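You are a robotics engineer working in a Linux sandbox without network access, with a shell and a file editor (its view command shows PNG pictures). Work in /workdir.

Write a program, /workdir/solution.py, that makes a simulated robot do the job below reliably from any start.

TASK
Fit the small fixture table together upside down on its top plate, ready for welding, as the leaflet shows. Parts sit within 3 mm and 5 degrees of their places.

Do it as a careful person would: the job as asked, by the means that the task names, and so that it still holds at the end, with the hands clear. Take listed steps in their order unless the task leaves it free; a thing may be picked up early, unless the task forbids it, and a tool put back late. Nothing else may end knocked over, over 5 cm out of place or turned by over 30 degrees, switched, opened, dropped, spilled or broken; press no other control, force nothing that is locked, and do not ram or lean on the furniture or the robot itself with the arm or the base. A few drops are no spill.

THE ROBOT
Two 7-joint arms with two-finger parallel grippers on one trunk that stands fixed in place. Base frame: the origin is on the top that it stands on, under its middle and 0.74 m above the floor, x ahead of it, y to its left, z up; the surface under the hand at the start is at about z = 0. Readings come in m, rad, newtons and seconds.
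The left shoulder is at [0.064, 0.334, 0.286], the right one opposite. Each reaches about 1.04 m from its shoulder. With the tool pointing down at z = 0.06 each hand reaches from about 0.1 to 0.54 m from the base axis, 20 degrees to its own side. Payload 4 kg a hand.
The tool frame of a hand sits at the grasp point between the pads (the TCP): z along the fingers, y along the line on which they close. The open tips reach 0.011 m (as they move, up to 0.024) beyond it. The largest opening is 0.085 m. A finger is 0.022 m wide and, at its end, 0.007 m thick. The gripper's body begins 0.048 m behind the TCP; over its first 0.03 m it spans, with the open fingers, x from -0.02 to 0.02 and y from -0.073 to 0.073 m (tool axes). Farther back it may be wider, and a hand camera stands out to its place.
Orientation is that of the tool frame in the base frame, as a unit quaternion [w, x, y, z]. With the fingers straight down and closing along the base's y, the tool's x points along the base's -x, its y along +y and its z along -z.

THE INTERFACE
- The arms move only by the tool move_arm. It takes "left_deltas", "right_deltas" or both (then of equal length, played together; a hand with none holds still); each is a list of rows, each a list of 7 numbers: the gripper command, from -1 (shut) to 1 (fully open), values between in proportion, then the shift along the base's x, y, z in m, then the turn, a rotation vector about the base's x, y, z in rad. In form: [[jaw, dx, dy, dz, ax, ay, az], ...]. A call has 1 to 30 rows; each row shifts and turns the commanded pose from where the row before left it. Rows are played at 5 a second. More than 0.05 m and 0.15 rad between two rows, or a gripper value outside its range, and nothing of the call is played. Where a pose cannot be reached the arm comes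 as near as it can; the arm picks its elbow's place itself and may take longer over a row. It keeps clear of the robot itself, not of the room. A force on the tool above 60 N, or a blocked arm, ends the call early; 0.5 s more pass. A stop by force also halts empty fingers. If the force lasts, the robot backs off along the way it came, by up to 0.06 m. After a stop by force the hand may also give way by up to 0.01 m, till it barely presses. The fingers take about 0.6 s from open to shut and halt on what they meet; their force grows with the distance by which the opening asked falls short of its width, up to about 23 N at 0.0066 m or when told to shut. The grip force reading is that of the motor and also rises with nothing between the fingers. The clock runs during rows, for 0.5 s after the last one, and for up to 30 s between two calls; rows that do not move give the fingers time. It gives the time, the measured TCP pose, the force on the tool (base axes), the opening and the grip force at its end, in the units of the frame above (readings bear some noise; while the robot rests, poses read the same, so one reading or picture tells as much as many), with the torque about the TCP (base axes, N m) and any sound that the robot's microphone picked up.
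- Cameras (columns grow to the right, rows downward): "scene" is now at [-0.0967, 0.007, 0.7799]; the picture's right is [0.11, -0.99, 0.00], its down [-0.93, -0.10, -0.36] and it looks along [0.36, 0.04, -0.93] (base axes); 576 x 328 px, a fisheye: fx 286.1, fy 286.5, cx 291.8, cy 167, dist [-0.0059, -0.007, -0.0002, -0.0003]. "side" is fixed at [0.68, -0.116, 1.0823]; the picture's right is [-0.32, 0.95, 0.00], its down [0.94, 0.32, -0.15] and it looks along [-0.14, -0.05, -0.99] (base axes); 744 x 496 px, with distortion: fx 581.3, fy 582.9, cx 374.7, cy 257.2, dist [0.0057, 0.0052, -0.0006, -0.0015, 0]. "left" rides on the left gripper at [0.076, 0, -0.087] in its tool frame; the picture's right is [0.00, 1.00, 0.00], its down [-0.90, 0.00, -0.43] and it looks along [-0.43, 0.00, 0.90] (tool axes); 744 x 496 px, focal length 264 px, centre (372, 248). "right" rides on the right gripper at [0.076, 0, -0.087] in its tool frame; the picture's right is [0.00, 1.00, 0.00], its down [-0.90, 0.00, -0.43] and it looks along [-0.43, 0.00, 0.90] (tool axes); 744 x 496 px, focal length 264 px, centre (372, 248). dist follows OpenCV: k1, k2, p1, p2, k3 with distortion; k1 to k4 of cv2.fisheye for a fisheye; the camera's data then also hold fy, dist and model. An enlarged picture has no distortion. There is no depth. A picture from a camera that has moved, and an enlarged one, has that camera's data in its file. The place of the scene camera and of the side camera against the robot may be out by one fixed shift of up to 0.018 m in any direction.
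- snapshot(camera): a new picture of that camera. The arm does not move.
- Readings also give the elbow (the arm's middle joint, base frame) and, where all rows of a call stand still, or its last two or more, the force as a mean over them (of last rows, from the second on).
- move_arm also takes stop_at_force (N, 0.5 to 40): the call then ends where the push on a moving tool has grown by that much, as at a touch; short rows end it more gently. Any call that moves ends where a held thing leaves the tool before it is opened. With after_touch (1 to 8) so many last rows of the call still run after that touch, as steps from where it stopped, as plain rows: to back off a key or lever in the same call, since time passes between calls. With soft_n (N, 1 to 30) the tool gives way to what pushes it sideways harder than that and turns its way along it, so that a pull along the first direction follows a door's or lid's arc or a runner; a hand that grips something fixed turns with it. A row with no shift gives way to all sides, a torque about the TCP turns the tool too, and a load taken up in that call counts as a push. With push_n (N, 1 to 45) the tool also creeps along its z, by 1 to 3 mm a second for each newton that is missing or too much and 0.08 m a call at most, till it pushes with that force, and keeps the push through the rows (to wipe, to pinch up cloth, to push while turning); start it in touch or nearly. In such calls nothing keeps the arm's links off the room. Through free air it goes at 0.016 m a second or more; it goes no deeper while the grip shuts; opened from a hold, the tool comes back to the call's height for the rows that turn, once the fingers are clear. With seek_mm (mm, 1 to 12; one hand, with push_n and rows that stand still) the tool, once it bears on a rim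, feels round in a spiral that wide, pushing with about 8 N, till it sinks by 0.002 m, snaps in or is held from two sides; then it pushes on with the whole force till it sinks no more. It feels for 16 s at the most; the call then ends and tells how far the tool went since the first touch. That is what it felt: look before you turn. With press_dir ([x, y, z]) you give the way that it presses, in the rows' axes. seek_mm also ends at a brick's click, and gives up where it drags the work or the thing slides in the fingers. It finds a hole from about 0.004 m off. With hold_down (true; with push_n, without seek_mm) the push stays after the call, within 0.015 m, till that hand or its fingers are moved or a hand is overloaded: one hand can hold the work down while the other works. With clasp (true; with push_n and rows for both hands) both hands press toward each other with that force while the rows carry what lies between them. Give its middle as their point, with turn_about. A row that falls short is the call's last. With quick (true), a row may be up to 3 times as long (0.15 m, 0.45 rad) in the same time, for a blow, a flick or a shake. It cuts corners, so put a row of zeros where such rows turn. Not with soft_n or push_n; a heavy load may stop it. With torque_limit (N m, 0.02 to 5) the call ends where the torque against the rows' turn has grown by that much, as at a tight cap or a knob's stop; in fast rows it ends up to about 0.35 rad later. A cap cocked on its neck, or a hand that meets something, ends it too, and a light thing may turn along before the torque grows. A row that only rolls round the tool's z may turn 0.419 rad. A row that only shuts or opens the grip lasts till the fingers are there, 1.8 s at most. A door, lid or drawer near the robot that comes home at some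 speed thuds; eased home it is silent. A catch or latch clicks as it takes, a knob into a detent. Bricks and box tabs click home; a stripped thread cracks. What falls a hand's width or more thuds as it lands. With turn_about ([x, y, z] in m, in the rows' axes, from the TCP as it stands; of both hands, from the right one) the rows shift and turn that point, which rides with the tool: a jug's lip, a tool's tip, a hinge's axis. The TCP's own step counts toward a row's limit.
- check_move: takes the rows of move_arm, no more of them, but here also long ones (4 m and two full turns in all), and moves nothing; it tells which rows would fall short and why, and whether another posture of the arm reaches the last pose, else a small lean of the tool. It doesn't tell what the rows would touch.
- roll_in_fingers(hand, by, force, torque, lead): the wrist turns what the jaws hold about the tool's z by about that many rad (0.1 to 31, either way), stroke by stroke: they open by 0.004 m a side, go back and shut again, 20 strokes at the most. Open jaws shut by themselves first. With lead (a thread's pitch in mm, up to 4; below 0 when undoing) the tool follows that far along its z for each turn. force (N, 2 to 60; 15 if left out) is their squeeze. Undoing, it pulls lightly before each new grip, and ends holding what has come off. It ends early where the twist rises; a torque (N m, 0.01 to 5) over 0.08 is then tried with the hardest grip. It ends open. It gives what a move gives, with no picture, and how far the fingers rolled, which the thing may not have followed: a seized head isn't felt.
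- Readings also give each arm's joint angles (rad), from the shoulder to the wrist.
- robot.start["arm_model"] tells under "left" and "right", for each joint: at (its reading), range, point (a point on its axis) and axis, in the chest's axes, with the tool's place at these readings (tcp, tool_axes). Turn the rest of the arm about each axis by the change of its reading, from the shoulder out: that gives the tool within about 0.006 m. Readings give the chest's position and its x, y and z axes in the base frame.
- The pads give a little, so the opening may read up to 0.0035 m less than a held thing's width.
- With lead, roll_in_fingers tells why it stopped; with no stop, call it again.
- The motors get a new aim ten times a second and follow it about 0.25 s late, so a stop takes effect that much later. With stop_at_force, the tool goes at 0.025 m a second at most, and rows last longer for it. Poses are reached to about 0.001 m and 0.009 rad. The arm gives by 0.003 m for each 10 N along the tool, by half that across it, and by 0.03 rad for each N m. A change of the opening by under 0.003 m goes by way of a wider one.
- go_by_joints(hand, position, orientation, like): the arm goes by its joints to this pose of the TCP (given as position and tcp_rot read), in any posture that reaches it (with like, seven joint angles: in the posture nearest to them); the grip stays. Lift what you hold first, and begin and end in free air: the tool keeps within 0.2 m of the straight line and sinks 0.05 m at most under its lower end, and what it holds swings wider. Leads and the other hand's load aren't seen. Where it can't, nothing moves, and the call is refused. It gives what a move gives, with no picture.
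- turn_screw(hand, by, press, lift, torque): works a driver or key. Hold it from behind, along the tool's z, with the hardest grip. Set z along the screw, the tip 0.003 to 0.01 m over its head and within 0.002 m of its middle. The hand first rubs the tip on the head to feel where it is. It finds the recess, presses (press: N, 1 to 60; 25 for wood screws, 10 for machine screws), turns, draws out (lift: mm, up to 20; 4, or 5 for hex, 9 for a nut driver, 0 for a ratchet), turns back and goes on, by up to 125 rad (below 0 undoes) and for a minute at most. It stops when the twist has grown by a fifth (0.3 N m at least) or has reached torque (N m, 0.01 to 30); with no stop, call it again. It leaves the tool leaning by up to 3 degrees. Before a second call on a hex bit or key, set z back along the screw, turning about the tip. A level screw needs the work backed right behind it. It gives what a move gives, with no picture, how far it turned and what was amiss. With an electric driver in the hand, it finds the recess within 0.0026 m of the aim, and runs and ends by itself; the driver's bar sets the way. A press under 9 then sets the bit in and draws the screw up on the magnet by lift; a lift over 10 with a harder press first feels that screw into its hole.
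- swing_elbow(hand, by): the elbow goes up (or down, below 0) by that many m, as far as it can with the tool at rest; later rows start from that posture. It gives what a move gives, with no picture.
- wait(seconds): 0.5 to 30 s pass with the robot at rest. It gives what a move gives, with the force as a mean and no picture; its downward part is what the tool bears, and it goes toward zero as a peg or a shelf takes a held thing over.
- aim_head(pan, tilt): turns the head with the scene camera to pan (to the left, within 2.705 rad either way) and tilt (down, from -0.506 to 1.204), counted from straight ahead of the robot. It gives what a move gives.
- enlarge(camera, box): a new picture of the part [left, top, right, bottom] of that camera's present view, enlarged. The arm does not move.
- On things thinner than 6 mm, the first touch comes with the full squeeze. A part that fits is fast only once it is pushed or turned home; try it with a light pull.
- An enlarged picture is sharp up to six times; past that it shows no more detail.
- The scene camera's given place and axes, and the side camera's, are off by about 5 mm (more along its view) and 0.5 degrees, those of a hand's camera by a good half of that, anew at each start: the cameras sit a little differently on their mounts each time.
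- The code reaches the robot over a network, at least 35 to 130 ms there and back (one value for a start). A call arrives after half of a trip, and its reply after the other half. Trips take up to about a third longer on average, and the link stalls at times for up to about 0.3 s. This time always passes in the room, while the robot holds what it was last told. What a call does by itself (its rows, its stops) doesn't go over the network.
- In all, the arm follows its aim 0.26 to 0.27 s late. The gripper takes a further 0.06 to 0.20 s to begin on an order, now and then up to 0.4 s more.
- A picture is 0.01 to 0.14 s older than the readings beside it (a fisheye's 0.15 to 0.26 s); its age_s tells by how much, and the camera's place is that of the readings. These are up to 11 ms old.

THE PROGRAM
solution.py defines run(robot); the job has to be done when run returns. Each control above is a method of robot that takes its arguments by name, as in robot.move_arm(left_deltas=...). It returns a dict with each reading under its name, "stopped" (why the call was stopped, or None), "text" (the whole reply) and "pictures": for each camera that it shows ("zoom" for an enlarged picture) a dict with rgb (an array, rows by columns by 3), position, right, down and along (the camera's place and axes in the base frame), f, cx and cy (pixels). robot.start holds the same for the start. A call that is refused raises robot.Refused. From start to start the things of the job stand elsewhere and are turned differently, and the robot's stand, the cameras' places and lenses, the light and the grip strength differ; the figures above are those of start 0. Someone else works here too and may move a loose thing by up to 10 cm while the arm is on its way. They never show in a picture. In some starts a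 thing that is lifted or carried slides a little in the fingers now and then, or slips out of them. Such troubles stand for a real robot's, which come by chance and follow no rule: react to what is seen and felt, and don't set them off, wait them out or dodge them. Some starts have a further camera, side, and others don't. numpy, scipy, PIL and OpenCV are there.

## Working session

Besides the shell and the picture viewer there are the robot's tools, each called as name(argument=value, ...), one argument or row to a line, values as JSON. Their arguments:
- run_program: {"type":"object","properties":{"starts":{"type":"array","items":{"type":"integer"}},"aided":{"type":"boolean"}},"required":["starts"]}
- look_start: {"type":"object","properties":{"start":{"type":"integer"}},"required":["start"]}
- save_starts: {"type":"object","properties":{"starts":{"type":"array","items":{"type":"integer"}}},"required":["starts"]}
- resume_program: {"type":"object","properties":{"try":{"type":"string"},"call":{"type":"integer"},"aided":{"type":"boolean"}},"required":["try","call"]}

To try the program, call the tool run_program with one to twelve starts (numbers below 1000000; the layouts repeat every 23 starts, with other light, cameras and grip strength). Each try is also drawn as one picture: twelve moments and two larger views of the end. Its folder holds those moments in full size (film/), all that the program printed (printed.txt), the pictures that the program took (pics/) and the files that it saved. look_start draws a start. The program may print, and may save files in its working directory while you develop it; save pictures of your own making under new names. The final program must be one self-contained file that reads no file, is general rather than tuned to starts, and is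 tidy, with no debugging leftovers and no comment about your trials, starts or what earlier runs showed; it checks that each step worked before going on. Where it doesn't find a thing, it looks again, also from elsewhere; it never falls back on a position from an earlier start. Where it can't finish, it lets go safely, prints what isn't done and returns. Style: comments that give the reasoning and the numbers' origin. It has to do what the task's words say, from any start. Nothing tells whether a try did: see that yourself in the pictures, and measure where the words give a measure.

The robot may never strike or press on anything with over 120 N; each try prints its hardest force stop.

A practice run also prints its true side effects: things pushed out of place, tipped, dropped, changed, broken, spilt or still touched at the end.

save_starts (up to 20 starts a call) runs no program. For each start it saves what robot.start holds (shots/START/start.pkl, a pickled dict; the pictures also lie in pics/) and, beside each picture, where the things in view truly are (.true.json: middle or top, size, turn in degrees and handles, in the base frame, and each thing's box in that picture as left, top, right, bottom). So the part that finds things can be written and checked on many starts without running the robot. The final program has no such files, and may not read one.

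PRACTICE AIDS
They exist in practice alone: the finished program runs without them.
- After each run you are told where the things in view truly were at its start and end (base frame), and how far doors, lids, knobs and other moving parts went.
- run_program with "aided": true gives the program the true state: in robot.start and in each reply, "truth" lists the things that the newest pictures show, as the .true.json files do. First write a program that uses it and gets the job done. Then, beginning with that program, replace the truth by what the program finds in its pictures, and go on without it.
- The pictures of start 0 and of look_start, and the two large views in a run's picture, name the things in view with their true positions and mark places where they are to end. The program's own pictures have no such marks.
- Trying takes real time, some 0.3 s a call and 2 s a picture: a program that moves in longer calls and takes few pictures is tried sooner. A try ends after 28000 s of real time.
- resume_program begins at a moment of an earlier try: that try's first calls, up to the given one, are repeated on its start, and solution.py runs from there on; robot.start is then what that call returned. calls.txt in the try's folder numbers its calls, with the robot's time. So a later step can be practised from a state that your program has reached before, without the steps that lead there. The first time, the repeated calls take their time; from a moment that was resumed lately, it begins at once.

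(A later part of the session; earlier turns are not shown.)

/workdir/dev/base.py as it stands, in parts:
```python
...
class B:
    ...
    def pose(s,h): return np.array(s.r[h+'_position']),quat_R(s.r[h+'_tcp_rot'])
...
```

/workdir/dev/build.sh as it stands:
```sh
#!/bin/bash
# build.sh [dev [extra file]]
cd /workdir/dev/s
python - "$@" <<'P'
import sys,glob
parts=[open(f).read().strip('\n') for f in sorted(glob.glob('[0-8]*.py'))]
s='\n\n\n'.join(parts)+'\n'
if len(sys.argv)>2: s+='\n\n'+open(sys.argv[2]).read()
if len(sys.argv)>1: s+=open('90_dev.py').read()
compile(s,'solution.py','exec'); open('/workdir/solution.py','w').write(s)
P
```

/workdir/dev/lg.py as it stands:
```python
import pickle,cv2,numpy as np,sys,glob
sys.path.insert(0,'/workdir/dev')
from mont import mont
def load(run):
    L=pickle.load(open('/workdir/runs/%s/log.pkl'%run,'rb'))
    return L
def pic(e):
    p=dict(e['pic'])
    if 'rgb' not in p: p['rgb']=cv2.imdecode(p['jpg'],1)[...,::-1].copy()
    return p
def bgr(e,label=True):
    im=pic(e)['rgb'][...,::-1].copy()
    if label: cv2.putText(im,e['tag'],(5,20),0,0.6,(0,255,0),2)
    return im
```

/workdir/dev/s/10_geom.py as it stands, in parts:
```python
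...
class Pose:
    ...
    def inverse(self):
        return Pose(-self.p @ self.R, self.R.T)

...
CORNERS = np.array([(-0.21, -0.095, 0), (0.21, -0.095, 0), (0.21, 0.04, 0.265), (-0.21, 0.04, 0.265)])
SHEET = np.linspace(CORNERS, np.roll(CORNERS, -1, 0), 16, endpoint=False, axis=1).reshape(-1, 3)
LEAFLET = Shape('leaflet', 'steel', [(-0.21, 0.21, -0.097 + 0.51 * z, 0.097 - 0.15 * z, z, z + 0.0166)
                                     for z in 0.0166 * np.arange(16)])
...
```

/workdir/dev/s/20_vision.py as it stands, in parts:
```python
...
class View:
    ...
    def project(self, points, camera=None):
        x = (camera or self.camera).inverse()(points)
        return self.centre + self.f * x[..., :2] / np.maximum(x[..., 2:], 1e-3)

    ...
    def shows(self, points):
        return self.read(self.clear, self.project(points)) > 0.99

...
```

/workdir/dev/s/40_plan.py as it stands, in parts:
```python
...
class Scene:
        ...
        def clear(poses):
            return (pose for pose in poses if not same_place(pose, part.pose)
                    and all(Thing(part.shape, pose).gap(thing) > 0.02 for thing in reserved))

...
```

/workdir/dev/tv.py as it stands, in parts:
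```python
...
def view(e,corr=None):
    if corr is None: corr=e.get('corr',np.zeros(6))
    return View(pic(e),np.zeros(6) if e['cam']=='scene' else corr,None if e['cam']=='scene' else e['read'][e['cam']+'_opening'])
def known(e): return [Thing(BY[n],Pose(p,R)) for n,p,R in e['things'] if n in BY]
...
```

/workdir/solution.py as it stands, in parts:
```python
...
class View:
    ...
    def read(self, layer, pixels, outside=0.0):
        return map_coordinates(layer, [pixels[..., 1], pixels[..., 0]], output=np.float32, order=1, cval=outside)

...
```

```bash
cd /workdir && sed -n 371,710p dev/s/50_job.py
```

```text
        for target in self.stops(around):
            if len(scene.parts()) == len(PLACES):
                return
            yaws = self.crosswise(Pose(target, scene.plate.pose.R))
            views = self.look(target, yaws, 0.2, 0.38, floor=0.2)
            scene.ground += views
            self.track_plate(views)
            for check in (True, False):
                for view, shape in itertools.product(views, (FRAME, SHORT, LONG)):
                    while scene.missing(shape) and self.add_fallen(shape, view, target):
                        pass
                if check:
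                    self.check_parts(views)

    def inspect(self, plan):
        """Measures the part from close by; tells whether it is still about where the plan has it.

        Where all stands in order, one view edge on will do. Else its neighbours are measured with it.
        """
        scene, part, before = self.scene, plan.part, plan.part.pose
        near = [other for other in scene.loose if other is not part and other.gap(part, 0.05) < 0.05]
        if all(map(scene.stands, [part, *near])) and not scene.missed(part):
            yaw = bearing(plan.grip.pose.R[:, 0])
            views = self.look(part.pose((0, 0, part.shape.high[2])), (yaw, yaw + np.pi), 0.2, 0.27, 0)
            if self.measure(part, views, STANDING[part.shape]) > GOOD:
                return np.linalg.norm(part.pose.p - before.p) < 0.01
            part.pose = before
        views = self.both_sides(before)
        for other in near:
            pose = other.pose
            if self.measure(other, views, STANDING[other.shape] if scene.stands(other) else ANYHOW) < SURE:
                other.pose = pose
        if self.measure_anew(part, views):
            return np.linalg.norm(part.pose.p - before.p) < 0.01
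        scene.forget(part)
        self.find_lost(before.p)
        return False

    # -- handling

    def check_hold(self):
        if self.held and self.arm.opening < self.held.shape.high[1]:        # half the part's thickness
            raise Dropped

    def note_grip(self, pose, tool):
        """Enters how a part at that pose lies in the hand, whose TCP was meant to be at tool in the part's axes.
        The pads centre and square the part; only the errors in their plane stay in the grip."""
        slip = (pose @ tool).inverse() @ self.arm.pose
        self.in_hand = (tool @ Pose(slip.p * (1, 0, 1), turn(rotvec(slip.R) * (0, 1, 0)))).inverse()

    def pick(self, part, grip):
        """Grips the part and eases it off its support; tells whether the fingers got there."""
        arm, start, take = self.arm, grip.start, grip.pose @ grip.tool
        back = arm.within_reach(start @ Pose(-RUN_UP * UP))
        arm.jaw = jaw_for(grip.width)
        self.travel(back)
        if grip.kind == 'top' or part.shape is FRAME:
            blocked = arm.feel(start, 8)
        else:
            # The tips go down to what the rib lies on, then back by as much as they reach out in shutting.
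            touched = arm.feel(start @ Pose(0.006 * UP), 4)
            depth = (start.inverse() @ arm.pose).p[2]
            blocked = depth < -0.002
            start = take = start @ Pose((depth - 0.0013 * touched) * UP)
            arm.move([take])
        if blocked:
            arm.move([back], step=0.015)
            return False
        if np.linalg.norm(take.p - start.p) > 0.001:    # the hand rises with the edge that it lifts
            for share in np.linspace(0.25, 1, 4):
                arm.jaw = jaw_for(grip.width + share * (LOOSE[part.shape] - grip.width))
                arm.move([start + share * (take.p - start.p + 0.004 * UP)])
        arm.grip(SHUT)
        across = 0.036 if grip.kind == 'side' and part.shape is not FRAME else 2 * part.shape.high[1]
        if arm.opening > across + 0.0025:       # it is askew, or something else is caught with it
            self.let_go(grip.width)
            return False
        self.note_grip(grip.pose, grip.tool)
        self.scene.forget(part)
        self.held = part
        self.check_hold()
        way = grip.pose.R[:, 2] if grip.pose.R[2, 2] > 0.97 else UP     # out of a slot in the part's own plane
        lift = SKIM if part.shape is FRAME and self.scene.stands(part) else COMB_TOP + 0.004
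        arm.move([arm.within_reach(arm.aim + lift * way)], step=0.008)
        self.check_hold()
        return True

    def drag(self, rib, grip, goal):
        """Draws a flat rib to the goal under the fingertips.

        Pressed with 14 N, over four times its weight, they hold it better than the bench does. The fingers
        give by 2 mm before it follows. The arm gives too, so the hand is sent on by as much as it lags, unless
        it pulls more than friction explains; that is taken back before it lifts off, or it would spring on.
        """
        arm, way = self.arm, goal.p - rib.pose.p
        arm.jaw = jaw_for(grip.width)
        self.travel(arm.within_reach(grip.start + RUN_UP * UP))
        if arm.feel(grip.start + -0.01 * UP, 4):
            end = (goal @ grip.tool).p + 0.002 * unit(way)
            arm.rub(arm.pose.p, 14)
            if (arm.rub(end, 14) or arm.rub(end, 14)) and np.hypot(*arm.force[:2]) < 11:
                arm.rub(2 * end - arm.pose.p, 14)
            arm.rub(arm.pose.p, 14)
        arm.rise_to(arm.aim.p[2] + RUN_UP)
        shares = np.linspace(0, 1, 2 + int(np.linalg.norm(way) / 0.01))
        if self.measure_from([rib.pose + share * way for share in shares], rib, self.both_sides(rib.pose + way / 2)) < GOOD:
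            self.scene.forget(rib)
        elif (goal.p - rib.pose.p) @ unit(way) > 0.004:
            self.scene.snags.append(rib.pose + 0.006 * unit(way))

    def let_go(self, width):
        """Opens, and draws the fingers off along their length."""
        arm, self.held = self.arm, None
        arm.grip(jaw_for(width))
        arm.move([arm.within_reach(arm.aim @ Pose(-RUN_UP * UP))], step=0.02)

    def skim(self, goal):
        """Shifts the held part straight to the goal, if that way is clear, at a third of the usual speed.

        A frame is tall and stands near the bench's edge, so it is lifted no more than it has to be.
        """
        scene, legs = self.scene, self.arm.legs(goal, 0, [])
        return all(scene.room(Thing(hand_shape(0.03), pose)) > 0.01
                   and scene.room(Thing(self.held.shape, pose @ self.in_hand + 0.003 * UP)) > SKIM
                   for pose in itertools.chain(*legs)) and self.arm.follow(legs, 1)

    def set_down(self, spot, width):
        """Lowers the held part onto the bench or a rack till it bears there."""
        part, tool = self.held, spot @ self.in_hand.inverse()
        if not (part.shape is FRAME and self.scene.stands(part) and self.skim(tool + SKIM * UP)):
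            self.check_hold()
            self.travel(tool + SLACK * UP)
        self.arm.feel(tool + -0.004 * UP)
        self.check_hold()
        self.let_go(width)
        part.pose = spot
        self.scene.loose.append(part)

    def put_back(self):
        """Lifts the held part clear and stands it where it can wait; failing that, lowers it where it is."""
        arm, part = self.arm, self.held
        arm.rise_to(arm.aim.p[2] + max(ENTRY.values()) + SLACK)
        self.check_hold()
        part.pose = arm.aim @ self.in_hand
        grip = Grip('top', 0, part.pose, self.in_hand.inverse(), arm.aim, WIDE[part.shape])
        plan = self.scene.plan(part, [grip], self.scene.homes(part))
        if plan:
            self.set_down(plan.goal, grip.width)
        else:
            self.lower()

    def lower(self):
        self.arm.feel(Pose(at_height(self.arm.aim.p, 0.02), self.arm.aim.R))
        self.let_go(self.arm.opening + 0.012)

    def seat(self, place, sure):
        """Lowers the held part into its place on the plate; tells whether it went in.

        sure: whether the part is level and at a known height in the fingers.
        """
        arm, scene, shape = self.arm, self.scene, self.held.shape
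        clear = max(ENTRY.values()) + SLACK + 0.01
        for offsets in ((0,), (0, -0.0025, 0.0025), (0, -0.005, 0.005, -0.0075, 0.0075)):
            for rise in (clear, clear + 0.06):
                self.travel(scene.plate.pose @ place @ self.in_hand.inverse() + rise * UP)
                if self.track_plate([arm.view()]):
                    break
            tool = scene.plate.pose @ place @ self.in_hand.inverse()
            if not scene.hand_fits(LOOSE[shape], tool + ENTRY[shape] * UP):     # the plate has been moved
                return False
            if not sure:
                self.grip_anew(place)
                self.track_plate([arm.view()])
                tool = scene.plate.pose @ place @ self.in_hand.inverse()
            self.travel(tool + (ENTRY[shape] + SLACK + 0.003) * UP)
            arm.feel(tool + (ENTRY[shape] + 0.003) * UP)
            if any(self.work_in(tool + offset * heading(yaw_of(tool.R))) for offset in offsets):
                return True
            sure = False
        return False

    def work_in(self, tool):
        """Down to the first touch, then round and round under a light push till the part sinks.

        Slots and notches leave half a millimetre to either side, less than the hand can be sure of.
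        After each round the middle moves to where the hand really was, which yields to whatever guides
        the part. Sideways the hand is the softer, so it goes farther that way; at 6 N of push the
        friction is well under the 10 N that would drag the plate.
        """
        arm, axes, middle = self.arm, turn(yaw_of(tool.R) * UP), tool.p

        def home():
            self.check_hold()
            return arm.pose.p[2] < tool.p[2] + 0.0012       # a tab on the plate is 4 mm higher

        def sink():
            arm.feel(Pose(at_height(arm.aim.p, tool.p[2] - 0.003), tool.R))
            return home()

        self.check_hold()
        arm.own_up()
        arm.move([Pose(at_height(p, arm.aim.p[2] + 0.0015), tool.R) for p in (arm.aim.p, middle)], step=0.002)
        if sink():
            return True
        sizes = [1, 1.6]
        while sizes:
            size, top, reached = sizes.pop(0), arm.pose.p[2], []
            for step in ((0, 0.0017, 0), (-0.0012, 0, 0), (0, -0.0017, 0), (0.0012, 0, 0)):
                before = arm.pose.p[2]
                arm.rub(middle + size * axes @ step, 6)
                if home() or (arm.pose.p[2] < before - 0.0015 and sink()):
                    return True
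                reached.append(arm.pose.p)
            middle = np.mean(reached, axis=0)
            if arm.pose.p[2] < top - 0.002:     # it has got past one edge and stands on the next
                sizes = [1, 1.6]
        return self.caught(middle, axes[:, 0])

    def caught(self, middle, along):
        """Whether the held part is in its slots though the hand is too high, as after a slide in the fingers.

        Lifted by 1 mm, a part that stands on top moves lengthwise freely; one in its slots gives
        some 6 N for each mm past their play, either way.
        """
        arm, forces = self.arm, []
        arm.own_up()
        centre = Pose(at_height(middle, arm.aim.p[2] + 0.001), arm.aim.R)
        for shift in (-0.0016, 0.0016):
            arm.move([centre + shift * along] * 3)
            forces.append(arm.force @ along)
        arm.move([centre])
        arm.rub(middle, 10)
        self.check_hold()
        return forces[0] - forces[1] > 4

    def grip_anew(self, place):
        """Stands the part beside its place, where it rests level at a known height, and grips it afresh."""
        arm, shape = self.arm, self.held.shape
        inward = -np.sign((place.R.T @ place.p)[1])
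        rest = self.scene.plate.pose @ place @ Pose((REST[shape][0], REST[shape][1] * inward, ENTRY[shape]))
        tool = self.in_hand.inverse()
        tool = Pose(at_height(tool.p, GRIP[shape][2]), tool.R)
        self.travel(rest @ tool + (SLACK + 0.012) * UP)
        arm.feel(rest @ tool + -0.004 * UP)
        self.check_hold()
        rest += at_height(arm.pose.p - rest(tool.p), 0)        # it stands where the hand really came down
        arm.grip(jaw_for(LOOSE[shape]))
        arm.move([rest @ tool], step=0.005)
        arm.grip(SHUT)
        self.note_grip(rest, tool)
        arm.rise_to(arm.aim.p[2] + SLACK)
        self.check_hold()

    def advance(self, plan, index):
        """Makes one move toward filling that place, and checks what came of it."""
        scene, part = self.scene, plan.part
        to_plate = self.at_place(Thing(part.shape, plan.goal), index)
        plan = self.inspect(plan) and scene.plan(part, scene.grips(part, plan.grip.kind), [plan.goal])
        if not plan:
            return
        sure, misses = scene.stands(part) and plan.grip.tool.p[2] <= GRIP[part.shape][2], scene.misses
        scene.misses = misses + [(plan.grip.kind, part.pose)]
        if plan.grip.kind == 'face':
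            self.drag(part, plan.grip, plan.goal)
        elif self.pick(part, plan.grip):
            scene.misses = misses
            if not to_plate:
                self.set_down(plan.goal, plan.grip.width)
            elif self.seat(scene.plate.pose.inverse() @ plan.goal, sure):
                self.let_go(WIDE[part.shape] - 0.005)
                scene.fitted[index], part.pose = part, scene.place(index)
                views = self.over_plate()
                self.track_plate(views)
                self.check_parts(views)
            else:
                self.put_back()

    def plan_for(self, index):
        """The next move. While none is found, fallen parts are sought afresh and less room is asked for.
        None if that search shows the place to be filled."""
        scene = self.scene
        for scene.spare in SPARE:
            plan = scene.next_plan(index)
            if plan:
                return plan
            scene.misses = []
            for part in [part for part in scene.loose if not (scene.stands(part) or scene.covered(part))]:
                scene.forget(part)
                self.find_lost(part.pose.p)
            self.find_lost(scene.plate.pose.p)
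            if index in scene.fitted:
                return None
        raise GiveUp(f'no {PLACES[index][0].name} is found that can be gripped')

    def assemble(self):
        scene, arm = self.scene, self.arm
        for _ in range(60):     # ten parts, and room for mishaps
            self.find_lost(arm.pose.p)      # one that is not found may lie under another: the work goes on
            if len(scene.fitted) == len(PLACES):
                return
            index = min(set(range(len(PLACES))) - set(scene.fitted))
            try:
                plan = self.plan_for(index)
                if plan:
                    self.advance(plan, index)
            except Dropped:
                self.held = None
                arm.own_up()
                arm.rise_to(arm.aim.p[2] + 0.06)
            except NoWay:
                if self.held:
                    self.lower()
        raise GiveUp('too many tries have failed')

    def withdraw(self):
        """Sets down what is still held, and takes the hand clear."""
        if self.held:
            self.lower()
        self.arm.rise_to(HIGH)


def run(robot):
    job = Job(robot)
    try:
        job.survey()
        job.assemble()
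        print('All ten parts are seen at their places.')
    except (GiveUp, robot.Refused) as reason:
        fitted = job.scene.fitted if job.scene else {}
        left = [shape.name for index, (shape, _) in enumerate(PLACES) if index not in fitted]
        print(f'Not done: {reason}. Not fitted: {", ".join(left)}.')
    if job.arm:
        job.withdraw()
```

```bash
cd /workdir && cp -r dev/s dev/s_old8 && awk 'length>120{print FILENAME":"FNR": "length}' dev/s/[1-5]*.py; dev/build.sh; python - <<'P'
import ast,re,collections
src=open('solution.py').read(); t=ast.parse(src)
names=collections.Counter(re.findall(r'[A-Za-z_][A-Za-z_0-9]*',src))
for n in ast.walk(t):
    if isinstance(n,(ast.FunctionDef,ast.ClassDef)) and names[n.name]<2: print('def once',n.name)
    if isinstance(n,ast.Name) and isinstance(n.ctx,ast.Store) and names[n.id]<2: print('var once',n.id,n.lineno)
    if isinstance(n,ast.Attribute) and isinstance(n.ctx,ast.Store) and names[n.attr]<2: print('attr once',n.attr,n.lineno)
    if isinstance(n,ast.alias) and names[(n.asname or n.name)]<2: print('import once',n.name)
for f in ast.walk(t):
    if isinstance(f,ast.FunctionDef):
        st={x.id for x in ast.walk(f) if isinstance(x,ast.Name) and isinstance(x.ctx,ast.Store)}|{a.arg for a in f.args.args}
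        ld={x.id for x in ast.walk(f) if isinstance(x,ast.Name) and isinstance(x.ctx,ast.Load)}
        u=st-ld-{'_','self'}
        if u: print(f.name,u)
print(len(src.splitlines()))
P
python -m pyflakes solution.py 2>&1 | head; cat dev/ed.py; cat dev/hook_drop.py; cat dev/brief.py
```

```text
dev/s/40_plan.py:194: 126
dev/s/40_plan.py:239: 123
dev/s/40_plan.py:326: 129
dev/s/50_job.py:252: 121
dev/s/50_job.py:476: 124
def once run
def once __matmul__
def once __call__
def once __add__
1867
python3.13: No module named pyflakes
def sub(name,old,new,count=1):
    import glob
    path=name if '/' in name else glob.glob('/workdir/dev/s/*%s*'%name)[0]
    s=open(path).read(); assert s.count(old)>=1,(path,old); open(path,'w').write(s.replace(old,new,count))
_D = dict(rng=None, left=4, seen=None)
_P = {'long rib': 0.33, 'short rib': 0.33, 'leg frame': 0.6}
def _HOOK(job, kw):
    """Practice only: opens the fingers for a moment somewhere along a carry."""
    if not job or not job.held or 'travel' not in _S['stack'] or len(kw) > 1: return
    if _D['rng'] is None: _D['rng'] = np.random.default_rng(int(abs(job.robot.start['left_position'][0] + job.robot.start['left_elbow'][1]) * 1e4))
    if _D['seen'] is job.in_hand or 'grip_anew' in _S['stack']: return
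    _D['seen'] = job.in_hand; key = list(kw)[0]; rows = [list(r) for r in kw[key]]; rng = _D['rng']
    frame = job.held.shape is FRAME
    if len(rows) < 5 or _D['left'] <= (0 if frame and len(job.scene.fitted) >= 8 else 1) or rng.random() > _P[job.held.shape.name]: return
    _D['left'] -= 1; r = int(rng.integers(1, min(17, len(rows) - 1)))
    for row in rows[r:r + 3]: row[0] = float(jaw_for(0.05 if frame else 0.022))
    _log('HOOK', job.held.shape.name[:5], '%d/%d' % (r, len(rows)))
    if len(rows) < 30: rows = (rows[:r + 3] + [[-1.0] + [0.0] * 6] * 3)[:30]
    return {key: rows}
import sys,re,glob,os
def brief(d):
    L=open(d+'/trace.txt').read().split('\n'); out=[]; k=0
    for l in L:
        m=re.match(r'\s*([\d.]+) c(\d+) #(\d+)\s+(.*)',l)
        if not m:
            if l.strip(): out.append('\n'+l)
            continue
        t,c,n,x=m.groups()
        if x.startswith('> advance'): out.append('| %s#%s'%(x.split()[-1],n))
        elif x.startswith('< next_plan None'): out.append('NOPLAN#'+n)
        elif x.startswith('> set_down'): out.append('aside')
        elif x.startswith('> work_in'): k=0
        elif x.startswith("move ['push_n"): k+=1
        elif x.startswith('< work_in'): out.append('w%d%s'%(k,'' if 'True' in x[:20] else 'F'))
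        elif x.startswith('< caught True'): out.append('caught')
        elif x.startswith('> drag'): out.append('DRAG#'+n)
        elif x.startswith('> put_back'): out.append('PUTBACK#'+n)
        elif x.startswith('> grip_anew'): out.append('anew')
        elif x.startswith('< doubted'): out.append('doubt')
        elif x.startswith('> find_lost'): out.append('LOST#'+n)
        elif x.startswith('< add_fallen'): out.append('fallen'+x.split()[2][0])
        elif x.startswith('< track_plate False'): out.append('NOTRACK#'+n)
        elif x.startswith('< pick False'): out.append('BLOCKED#'+n)
        elif x.startswith('< inspect False'): out.append('moved#'+n)
        elif x.startswith('< look NO'): out.append('noview#'+n)
        elif x.startswith('! advance') or x.startswith('! survey') or x.startswith('! assemble'): out.append('!!'+(x[2:90] if 'Dropped' not in x else 'drop')+'#'+n)
        elif x.startswith('MOVED') or x.startswith('REFUSED') or x.startswith('HOOK'): out.append(x[:100]+'#'+n)
        elif x.startswith('by joints') and int(n)>7: out.append('JOINTS#'+n)
        elif x.startswith('CHECK') and 'would fall' in x: out.append('SHORT#'+n)
        elif x.startswith('< skim'): out.append('skim'+x[7])
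        elif x.startswith('< route None'): out.append('NOROUTE#'+n)
        elif x.startswith('END'): out.append('END t%s cpu%s'%(t,c))
        elif x.startswith('Traceback'): out.append('CRASH')
    print(os.path.basename(d),' '.join(out))
for a in sys.argv[1:]:
    for d in sorted(glob.glob('/workdir/runs/'+a+'*'),key=lambda d:(d.split('_start')[0],int(d.split('_start')[1]))): brief(d)
```

```bash
cd /workdir && cat dev/t_stress2.py; cat dev/s/90_dev.py; ls start0/pics
```

```text
exec(open('/workdir/dev/t_stress.py').read().split("if __name__=='__main__':\n    lo")[0])
def fall(sc,part,a,b,rng):
    for _ in range(30):
        t=rng.uniform(0,1) if rng.random()<0.7 else 0; ya,yb=bearing(a.R[:,0]),bearing(b.R[:,0]); dy=wrap(2*(yb-ya))/2
        xy=(a.p+t*(b.p-a.p))[:2]+rng.normal(0,0.02,2); yaw=ya+np.clip(2*t-1,0,1)*dy+rng.normal(0,0.17 if t else 0.03)
        if drop(sc,part,xy,yaw,rng.choice([-1,1])): return True
    return False
def multi(seed,verbose=False):
    rng=np.random.default_rng(seed); run=RUNS[seed%len(RUNS)]; idx=int(rng.choice([0,0,1,2,4,4,5,6,8])); base,a,b=stages(run)[idx]
    sc=clone(base); sc.snags=[]; sc.misses=[]; sc.loose.append(Thing(PLACES[idx][0],a)); until=4 if idx<4 else 8 if idx<8 else 10; left=3; out=[]
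    for n in range(40):
        i=min(set(range(11))-set(sc.fitted))
        if i>=until: return True,out,sc
        c0=time.process_time()
        for sc.spare in SPARE:
            pl=sc.next_plan(i)
            if pl: break
        if not pl: out.append('NO PLAN %d'%i); return False,out,sc
        part=pl.part; fit_=np.linalg.norm(pl.goal.p-sc.place(i).p)<0.001; p0=part.pose
        out.append(part.shape.name[:2]+':'+pl.grip.kind+('!' if fit_ else '')+('*' if sc.spare<SPARE[0] else ''))
        verbose and print('  ',i,part.shape.name,P(part.pose),pl.grip.kind,'cost %.1f'%pl.grip.cost,'->','PLACE' if fit_ else P(pl.goal),'cpu %.1f'%(time.process_time()-c0),flush=True)
        sc.forget(part)
        if pl.grip.kind=='face':
            w=pl.goal.p-p0.p
            if p0.p[2]>0.005 and rng.random()<0.6:
                part.pose=p0+w*rng.choice([0,0.3]); sc.snags.append(part.pose+0.006*unit(w)); out[-1]+='(snag)'
            else: part.pose=pl.goal+rng.normal(0,0.0015,3)*(1,1,0)
            sc.loose.append(part); continue
        skims=part.shape is FRAME and not fit_ and sc.stands(part)
        if left and not skims and rng.random()<0.6 and fall(sc,part,p0,pl.goal,rng):
            left-=1; sc.loose.append(part); out[-1]+='(drop)'; verbose and print('     dropped',P(part.pose)); continue
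        part.pose=pl.goal
        if fit_: sc.fitted[i]=part
        else: sc.loose.append(part)
    return False,out,sc
if __name__=='__main__':
    if sys.argv[1]=='case':
        ims=[]
        for s in sys.argv[2:]:
            print(s); ok,out,sc=multi(int(s),True); ims.append(plot(sc)); print(ok,[(p.shape.name[:2],P(p.pose)) for p in sc.loose if not sc.stands(p) or p.shape is FRAME]); pickle.dump([(p.shape.name,p.pose.p,p.pose.R) for p in sc.loose],open('/tmp/case%s.pkl'%s,'wb'))
        cv2.imwrite('/tmp/o.png',np.hstack(ims))
    else:
        bad=[]
        for seed in range(int(sys.argv[1]),int(sys.argv[2])):
            c0=time.process_time(); ok,out,sc=multi(seed); print(seed,ok,' '.join(out),'cpu %.0f'%(time.process_time()-c0),flush=True)


# ================= development recorder (never part of the final file) =================
import pickle, sys, traceback, functools, time as _time
np.set_printoptions(precision=1, suppress=True, linewidth=200)
_out = open('trace.txt', 'w')
_S = dict(t=0, depth=0, truth=[], n=0, pics=[], hist=[], stack=[], job=None, r=None, last={}, notes=[])
_SH = {'long rib': LONG, 'short rib': SHORT, 'red leg frame': FRAME}
_HOOK = globals().get('_HOOK')
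def _log(*a): print('%6.1f c%.0f #%d' % (_S['t'], _time.process_time(), _S['n']), ' ' * _S['depth'], *a, file=_out, flush=True)
def _vs(th):
    c = [t for t in _S['truth'] if _SH.get(t['name'], PLATE if 'plate' in t['name'] else LEAFLET if 'leaf' in t['name'] else None) is th.shape]
    if not c: return ''
    t = min(c, key=lambda t: np.linalg.norm(t['centre'] - th.pose.p)); y = np.radians(t['yaw'])
    d = turn(-y * UP) @ (th.pose.p - t['centre']) * 1e3
    return 'vs truth %s yaw %.1f tilt %.1f/%s' % (d, np.degrees(wrap(2 * (bearing(th.pose.R[:, 0]) - y)) / 2), np.degrees(np.arccos(min(1, th.pose.R[2, 2]))), t['tilt'])
def _f(v):
    if isinstance(v, Thing): return '%s@%s' % (v.shape.name, _f(v.pose))
    if isinstance(v, Shape): return v.name
    if isinstance(v, Plan): return 'PLAN %s %s goal %s' % (_f(v.part), _f(v.grip), _f(v.goal))
    if isinstance(v, Grip): return '[%s cost %.2f tool-tilt %.0f roll %.0f]' % (v.kind, v.cost, np.degrees(np.arccos(-v.start.R[2, 2])), np.degrees(np.arcsin(v.pose.R[2, 1])))
    if isinstance(v, Pose): return '(%.4f %.4f %.4f y%.1f t%.0f)' % (*v.p, np.degrees(bearing(v.R[:, 0])), np.degrees(np.arccos(np.clip(v.R[2, 2], -1, 1))))
    if isinstance(v, (float, np.floating)): return '%.2f' % v
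    if isinstance(v, np.ndarray) and v.shape == (3,): return '[%.3f %.3f %.3f]' % tuple(v)
    if isinstance(v, tuple) and len(v) < 5: return ' '.join(map(_f, v))
    if isinstance(v, (bool, np.bool_, int, np.integer)) or v is None: return str(v)
    if isinstance(v, list): return 'x%d' % len(v)
    return '.'
class _Robot:
    def __init__(s, robot): s._r = robot; s.start = robot.start; s.Refused = robot.Refused; _S['truth'] = robot.start.get('truth') or []
    def __getattr__(s, name):
        def call(**kw):
            job = _S['job']
            if _HOOK and name == 'move_arm': kw = _HOOK(job, kw) or kw
            try: r = getattr(s._r, name)(**kw)
            except s.Refused as e: _log('REFUSED', name, e); raise
            _S['n'] += 1; _S['t'] = r.get('time', _S['t']); _S['truth'] = r.get('truth') or _S['truth']
            read = {k: v for k, v in r.items() if k not in ('pictures', 'arm_model')}
            if 'left_position' in r: _S['r'] = read
            _S['hist'].append((name, list(_S['stack']), read))
            for t in r.get('truth') or []:
                if 'plate' in t['name'] or 'leaf' in t['name']:
                    o = _S['last'].get(t['name'], t); _S['last'][t['name']] = t
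                    if np.linalg.norm(np.subtract(o['centre'], t['centre'])) > 0.0015: _log('MOVED', t['name'], o['centre'], t['centre'], o['yaw'], t['yaw'])
            if name in ('snapshot', 'enlarge'):
                p = dict(r['pictures'][kw['camera'] if name == 'snapshot' else 'zoom'])
                p['jpg'] = cv2.imencode('.jpg', p.pop('rgb')[..., ::-1], [cv2.IMWRITE_JPEG_QUALITY, 96, cv2.IMWRITE_JPEG_SAMPLING_FACTOR, cv2.IMWRITE_JPEG_SAMPLING_FACTOR_444])[1]
                st = dict(corr=job.arm.correction, things=[(t.shape.name, t.pose.p, t.pose.R) for t in job.scene.things()],
                          racks={k.name: (t.pose.p, t.pose.R) for k, t in job.scene.racks.items()},
                          fitted={k: (t.pose.p, t.pose.R) for k, t in job.scene.fitted.items()},
                          held=job.held and (job.held.shape.name, job.in_hand.p, job.in_hand.R)) if job and job.scene else {}
                _S['pics'].append(dict(tag='/'.join(_S['stack'][-3:]), n=_S['n'], cam=kw['camera'], pic=p, read=_S['r'], truth=r.get('truth'), **st))
                _log('picture', len(_S['pics']) - 1)
            elif name == 'swing_elbow': _log('  elbow', kw['by'], r[kw['hand'] + '_elbow'], np.array(r[kw['hand'] + '_position']) * 1e3 - job.arm.aim.p * 1e3, r.get('stopped') or '')
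            elif name == 'check_move':
                if 'short' in r['text'] or _S['n'] < 12: _log('  CHECK', r['text'][:170])
            elif name == 'wait' and job and job.arm:
                e = np.array(r[job.arm.side + '_position']) - job.arm.aim.p
                if np.linalg.norm(e) > 0.0015: _log('  rest error', e * 1e3)
            elif name == 'go_by_joints': _log('  by joints', np.array(kw['like']), r.get('stopped') or '')
            elif name == 'move_arm' and job and job.arm:
                a = job.arm; h = a.side; p = np.array(r[h + '_position']); opts = {k: v for k, v in kw.items() if 'deltas' not in k and k != 'press_dir'}
                ex = [l for l in r['text'].split('\n') if 'short' in l or 'sound' in l or 'heard' in l or 'left the' in l]
                if opts or r['stopped'] or ex or 'caught' in _S['stack'] or np.linalg.norm(p - a.aim.p) > 0.006 and len(kw.get(h + '_deltas', ())) < 30:
                    _log('  move', list(opts), 'pos-aim', turn(-yaw_of(a.aim.R) * UP) @ (p - a.aim.p) * 1e3, 'z %.1f' % (p[2] * 1e3), 'F', turn(-yaw_of(a.aim.R) * UP) @ r[h + '_contact_force'], 'o %.1f' % (r[h + '_opening'] * 1e3), (r['stopped'] or '')[:40], [l[:90] for l in ex] or '')
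            return r
        return call
def _trace(cls, name):
    fn = getattr(cls, name)
    @functools.wraps(fn)
    def w(self, *a, **k):
        if cls is Job: _S['job'] = self
        job = _S['job']; quiet = name == 'find_lost' and len(self.scene.parts()) == len(PLACES) or name in ('measure', 'measure_anew', 'track_plate', 'doubted', 'rough_poses', 'lie_of', 'next_plan', 'plan_for', 'route', 'add_standing', 'look', 'travel', 'note'); c0 = _time.process_time()
        if not quiet: _log('>', name, *map(_f, a))
        _S['depth'] += 1; _S['stack'].append(name)
        try: r = fn(self, *a, **k)
        except Exception as e: _log('!', name, repr(e), [(t['centre'], t['yaw'], t['tilt']) for t in _S['truth'] if job.held and _SH.get(t['name']) is job.held.shape] if name in ('advance',) else ''); raise
        finally: _S['depth'] -= 1; _S['stack'].pop()
        cpu = _time.process_time() - c0
        if name == 'measure':
            if 'measure_anew' in _S['stack']: pass
            elif r > (0.5 if 'lie_of' not in _S['stack'] else 2) or 'inspect' in _S['stack'][-1:] or 'check_parts' in _S['stack'][-1:]: _log('<', name, _f(float(r)), _f(a[0]), _vs(a[0]), _f(_S.get('match')))
        elif name == 'measure_anew': _log('<', name, _f(r), _f(a[0]), _vs(a[0]))
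        elif name == 'doubted':
            if r: _log('<', name, r, _f(a[0]), _f(_S.get('match')), _f(_S.get('fitted')), _vs(a[0]))
        elif name == 'track_plate': _log('<', name, _f(r), _f(_S.get('match')), _f(self.scene.plate), _vs(self.scene.plate))
        elif name == 'route':
            if r is None or cpu > 1.5 or len(r) > 3: _log('<', name, r and 'legs %d height %.3f' % (len(r), r[1][0].p[2]), 'cpu %.1f' % cpu)
        elif name == 'next_plan': _log('<', name, _f(r), 'cpu %.1f' % cpu)
        elif name == 'look':
            if not r: _log('<', name, 'NO VIEW', *map(_f, a))
        elif name == 'lie_of': _log('<', name, _f(r), _vs(r[1]), 'cpu %.1f' % cpu)
        elif name == 'note': _log('<', name, _f(a[0]), 'loose' if a[0] in self.scene.loose else 'fitted')
        elif name == 'survey': _log('<', name, [t.shape.name[:2] for t in self.scene.loose], [_f(t) + _vs(t) for t in self.scene.fixed if t.shape is LEAFLET], self.arm.correction * 1e3)
        elif name in ('work_in', 'caught', 'grip_anew', 'pick'): _log('<', name, _f(r), self.held and _vs(Thing(self.held.shape, self.arm.pose @ self.in_hand)))
        elif r is not None and name not in ('head_view', 'both_sides', 'over_plate', 'plan_for'): _log('<', name, _f(r), 'cpu %.1f' % cpu if cpu > 1.5 else '')
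        return r
    setattr(cls, name, w)
for _n in [n for n, f in vars(Job).items() if callable(f) and n[0] != '_' and n not in ('check_hold', 'note_grip', 'crosswise', 'stops', 'at_place', 'measure_from')]: _trace(Job, _n)
for _n in ('next_plan', 'route'): _trace(Scene, _n)
_fit = fit
def fit(*a, **k):
    r = _fit(*a, **k); _S['match'] = tuple(map(float, r)); _S['fitted'] = a[0].pose; return r
_run = run
def run(robot):
    try: _run(_Robot(robot))
    except Exception: _log(traceback.format_exc()); print('CRASH', traceback.format_exc()[-300:])
    finally:
        _log('END'); pickle.dump(_S['pics'], open('log.pkl', 'wb')); pickle.dump(_S['hist'], open('hist.pkl', 'wb'))
000_left.json
000_left.png
000_right.json
000_right.png
000_scene.json
000_scene.png
000_side.json
000_side.png
```

View /workdir/start0/pics/000_scene.png

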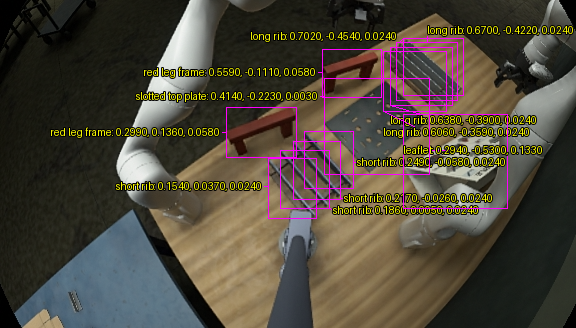

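```bash
cd /workdir && ls; ls runs/028_start37; ls runs/028_start37/pics | head -20; ls runs/00* -d; cat dev/show.py; du -sh runs; df -h /workdir | tail -1
```

```text
dev
pics
runs
shots
solution.py
start0
calls.txt
film
film.png
hist.pkl
log.pkl
pics
printed.txt
solution.py
trace.txt
000_left.json
000_left.png
000_right.json
000_right.png
000_scene.json
000_scene.png
000_side.json
000_side.png
008_zoom.json
008_zoom.png
014_left.json
014_left.png
018_left.json
018_left.png
023_left.json
023_left.png
028_left.json
028_left.png
032_left.json
032_left.png
runs/003_start3
runs/004_start3
runs/005_start3
runs/006_start3
runs/007_start4
runs/008_start4
runs/009_start4
exec(open('/workdir/dev/tv.py').read())
# show.py RUN k k k ... : pictures with what was believed
run=sys.argv[1]; L=load(run); ims=[]
for k in sys.argv[2:]:
    e=L[int(k)]; v=view(e); T=known(e); im=draw(v,[t for t in T if t.shape is not LEAFLET],T,1); cv2.putText(im,'%s #%d'%(k,e['n']),(5,20),0,0.6,(0,255,255),2); ims.append(im)
while len(ims)%2 and len(ims)>1: ims.append(ims[0]*0)
cv2.imwrite('/tmp/o.png',np.vstack([np.hstack(ims[i:i+2]) for i in range(0,len(ims),2)]))
6.1G	runs
/dev/vda        252G  7.7G   74G  10% /
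```

```bash
cd /workdir && cat dev/tv.py | head -40; ls pics | head -30; ls shots | head -30
```

```text
import sys,time; sys.path.insert(0,'/workdir/dev')
from lg import *
for f in sorted(glob.glob('/workdir/dev/s/[0-8]*.py')): exec(compile(open(f).read(),f,'exec'))
np.set_printoptions(precision=2,suppress=True,linewidth=170)
SH={'long rib':LONG,'short rib':SHORT,'red leg frame':FRAME}
BY={'long rib':LONG,'short rib':SHORT,'leg frame':FRAME,'plate':PLATE,'leaflet':LEAFLET}
def view(e,corr=None):
    if corr is None: corr=e.get('corr',np.zeros(6))
    return View(pic(e),np.zeros(6) if e['cam']=='scene' else corr,None if e['cam']=='scene' else e['read'][e['cam']+'_opening'])
def known(e): return [Thing(BY[n],Pose(p,R)) for n,p,R in e['things'] if n in BY]
def tthing(t):
    return Thing(SH.get(t['name'],PLATE),level(t['centre'] if t['name'] in SH else [*t['centre'][:2],0.0025],np.radians(t['yaw'])))
def draw(v,things,others=(),z=1):
    im=np.clip(v.rgb[...,::-1],0,255).astype('u1'); im[v.clear==0]=im[v.clear==0]//2+60
    im=cv2.resize(im,None,fx=z,fy=z,interpolation=cv2.INTER_CUBIC)
    for t in things:
        point,normal,rim,_=v.outline(t,[o for o in others if o is not t],t.shape in (LONG,SHORT)); pixel,found=v.seek(t,point,normal,rim,0); u=v.project(t.pose(point))
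        ok=found&(np.abs(((u-pixel)*normal).sum(1))<1)
        for q,o in zip(u,ok): cv2.circle(im,tuple(np.int32(((q+.5)*z-.5)*16)),14,(0,255,0) if o else (255,0,255),-1,cv2.LINE_AA,4)
    return im
def diff(t,tt):
    d=tt.pose.inverse()@t.pose
    if d.R[0,0]<0: d=d@level((0,0,0),np.pi)
    return np.r_[d.p*1e3,np.degrees(rotvec(d.R))]
def calib(L):
    return next(e['corr'] for e in L if 'corr' in e and e['corr'].any())
class FakeArm(Arm):
    def __init__(s,start,side,read=None):
        class R: pass
        r=R(); r.start=start; Arm.__init__(s,r,side)
        if read: s.take(read); s.aim=s.pose
def scene_of(run,e):
    """A Scene as the program believed it at that picture."""
    n=int(run.split('start')[1]); st=pickle.load(open('/workdir/shots/%d/start.pkl'%(n if n<25 else n%23),'rb'))
    arm=FakeArm(st,e['cam'],e['read']); arm.correction=e['corr']
    T=known(e); sc=Scene(arm,T[0]); sc.fixed+=[t for t in T if t.shape is LEAFLET]
    for k,(p,R) in e['racks'].items(): sc.racks[BY[k]]=Thing(RACK[BY[k]],Pose(p,R))
    for t in T:
        if t.shape in (LONG,SHORT,FRAME):
            i=next((i for i,(p,R) in e['fitted'].items() if np.allclose(p,t.pose.p)),None)
0
1
10
11
12
13
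14
15
16
17
18
19
2
20
21
22
23
24
26
27
3
34
4
5
6
7
8
9
```

```bash
cd /workdir && cat > /tmp/leaf.py <<'P'
exec(open('/workdir/dev/tv.py').read())
ims=[]
for run in ['028_start%d'%n for n in (37,38,40,42,44,46)]:
    L=load(run); leaf=next(t for e in L if 'things' in e for t in known(e) if t.shape is LEAFLET)
    best=None
    for e in L:
        v=view(e); C=leaf.pose(CORNERS); u=v.project(C)
        h,w=v.clear.shape
        ins=v.shows(leaf.pose(SHEET)).mean()
        a=cv2.contourArea(np.float32(np.clip(u,0,(w,h))))*ins**3
        if v.camera.inverse()(C)[:,2].min()>0.05 and (best is None or a>best[0]): best=(a,v,u)
    a,v,u=best
    H=cv2.getPerspectiveTransform(np.float32(u),np.float32([(0,420),(594,420),(594,0),(0,0)]))
    ims.append(cv2.warpPerspective(np.clip(v.rgb[...,::-1],0,255).astype('u1'),H,(594,420),flags=cv2.INTER_CUBIC))
cv2.imwrite('/tmp/o.png',np.vstack([np.hstack(ims[:3]),np.hstack(ims[3:])]))
P
python /tmp/leaf.py
```

```text
(no output)
```

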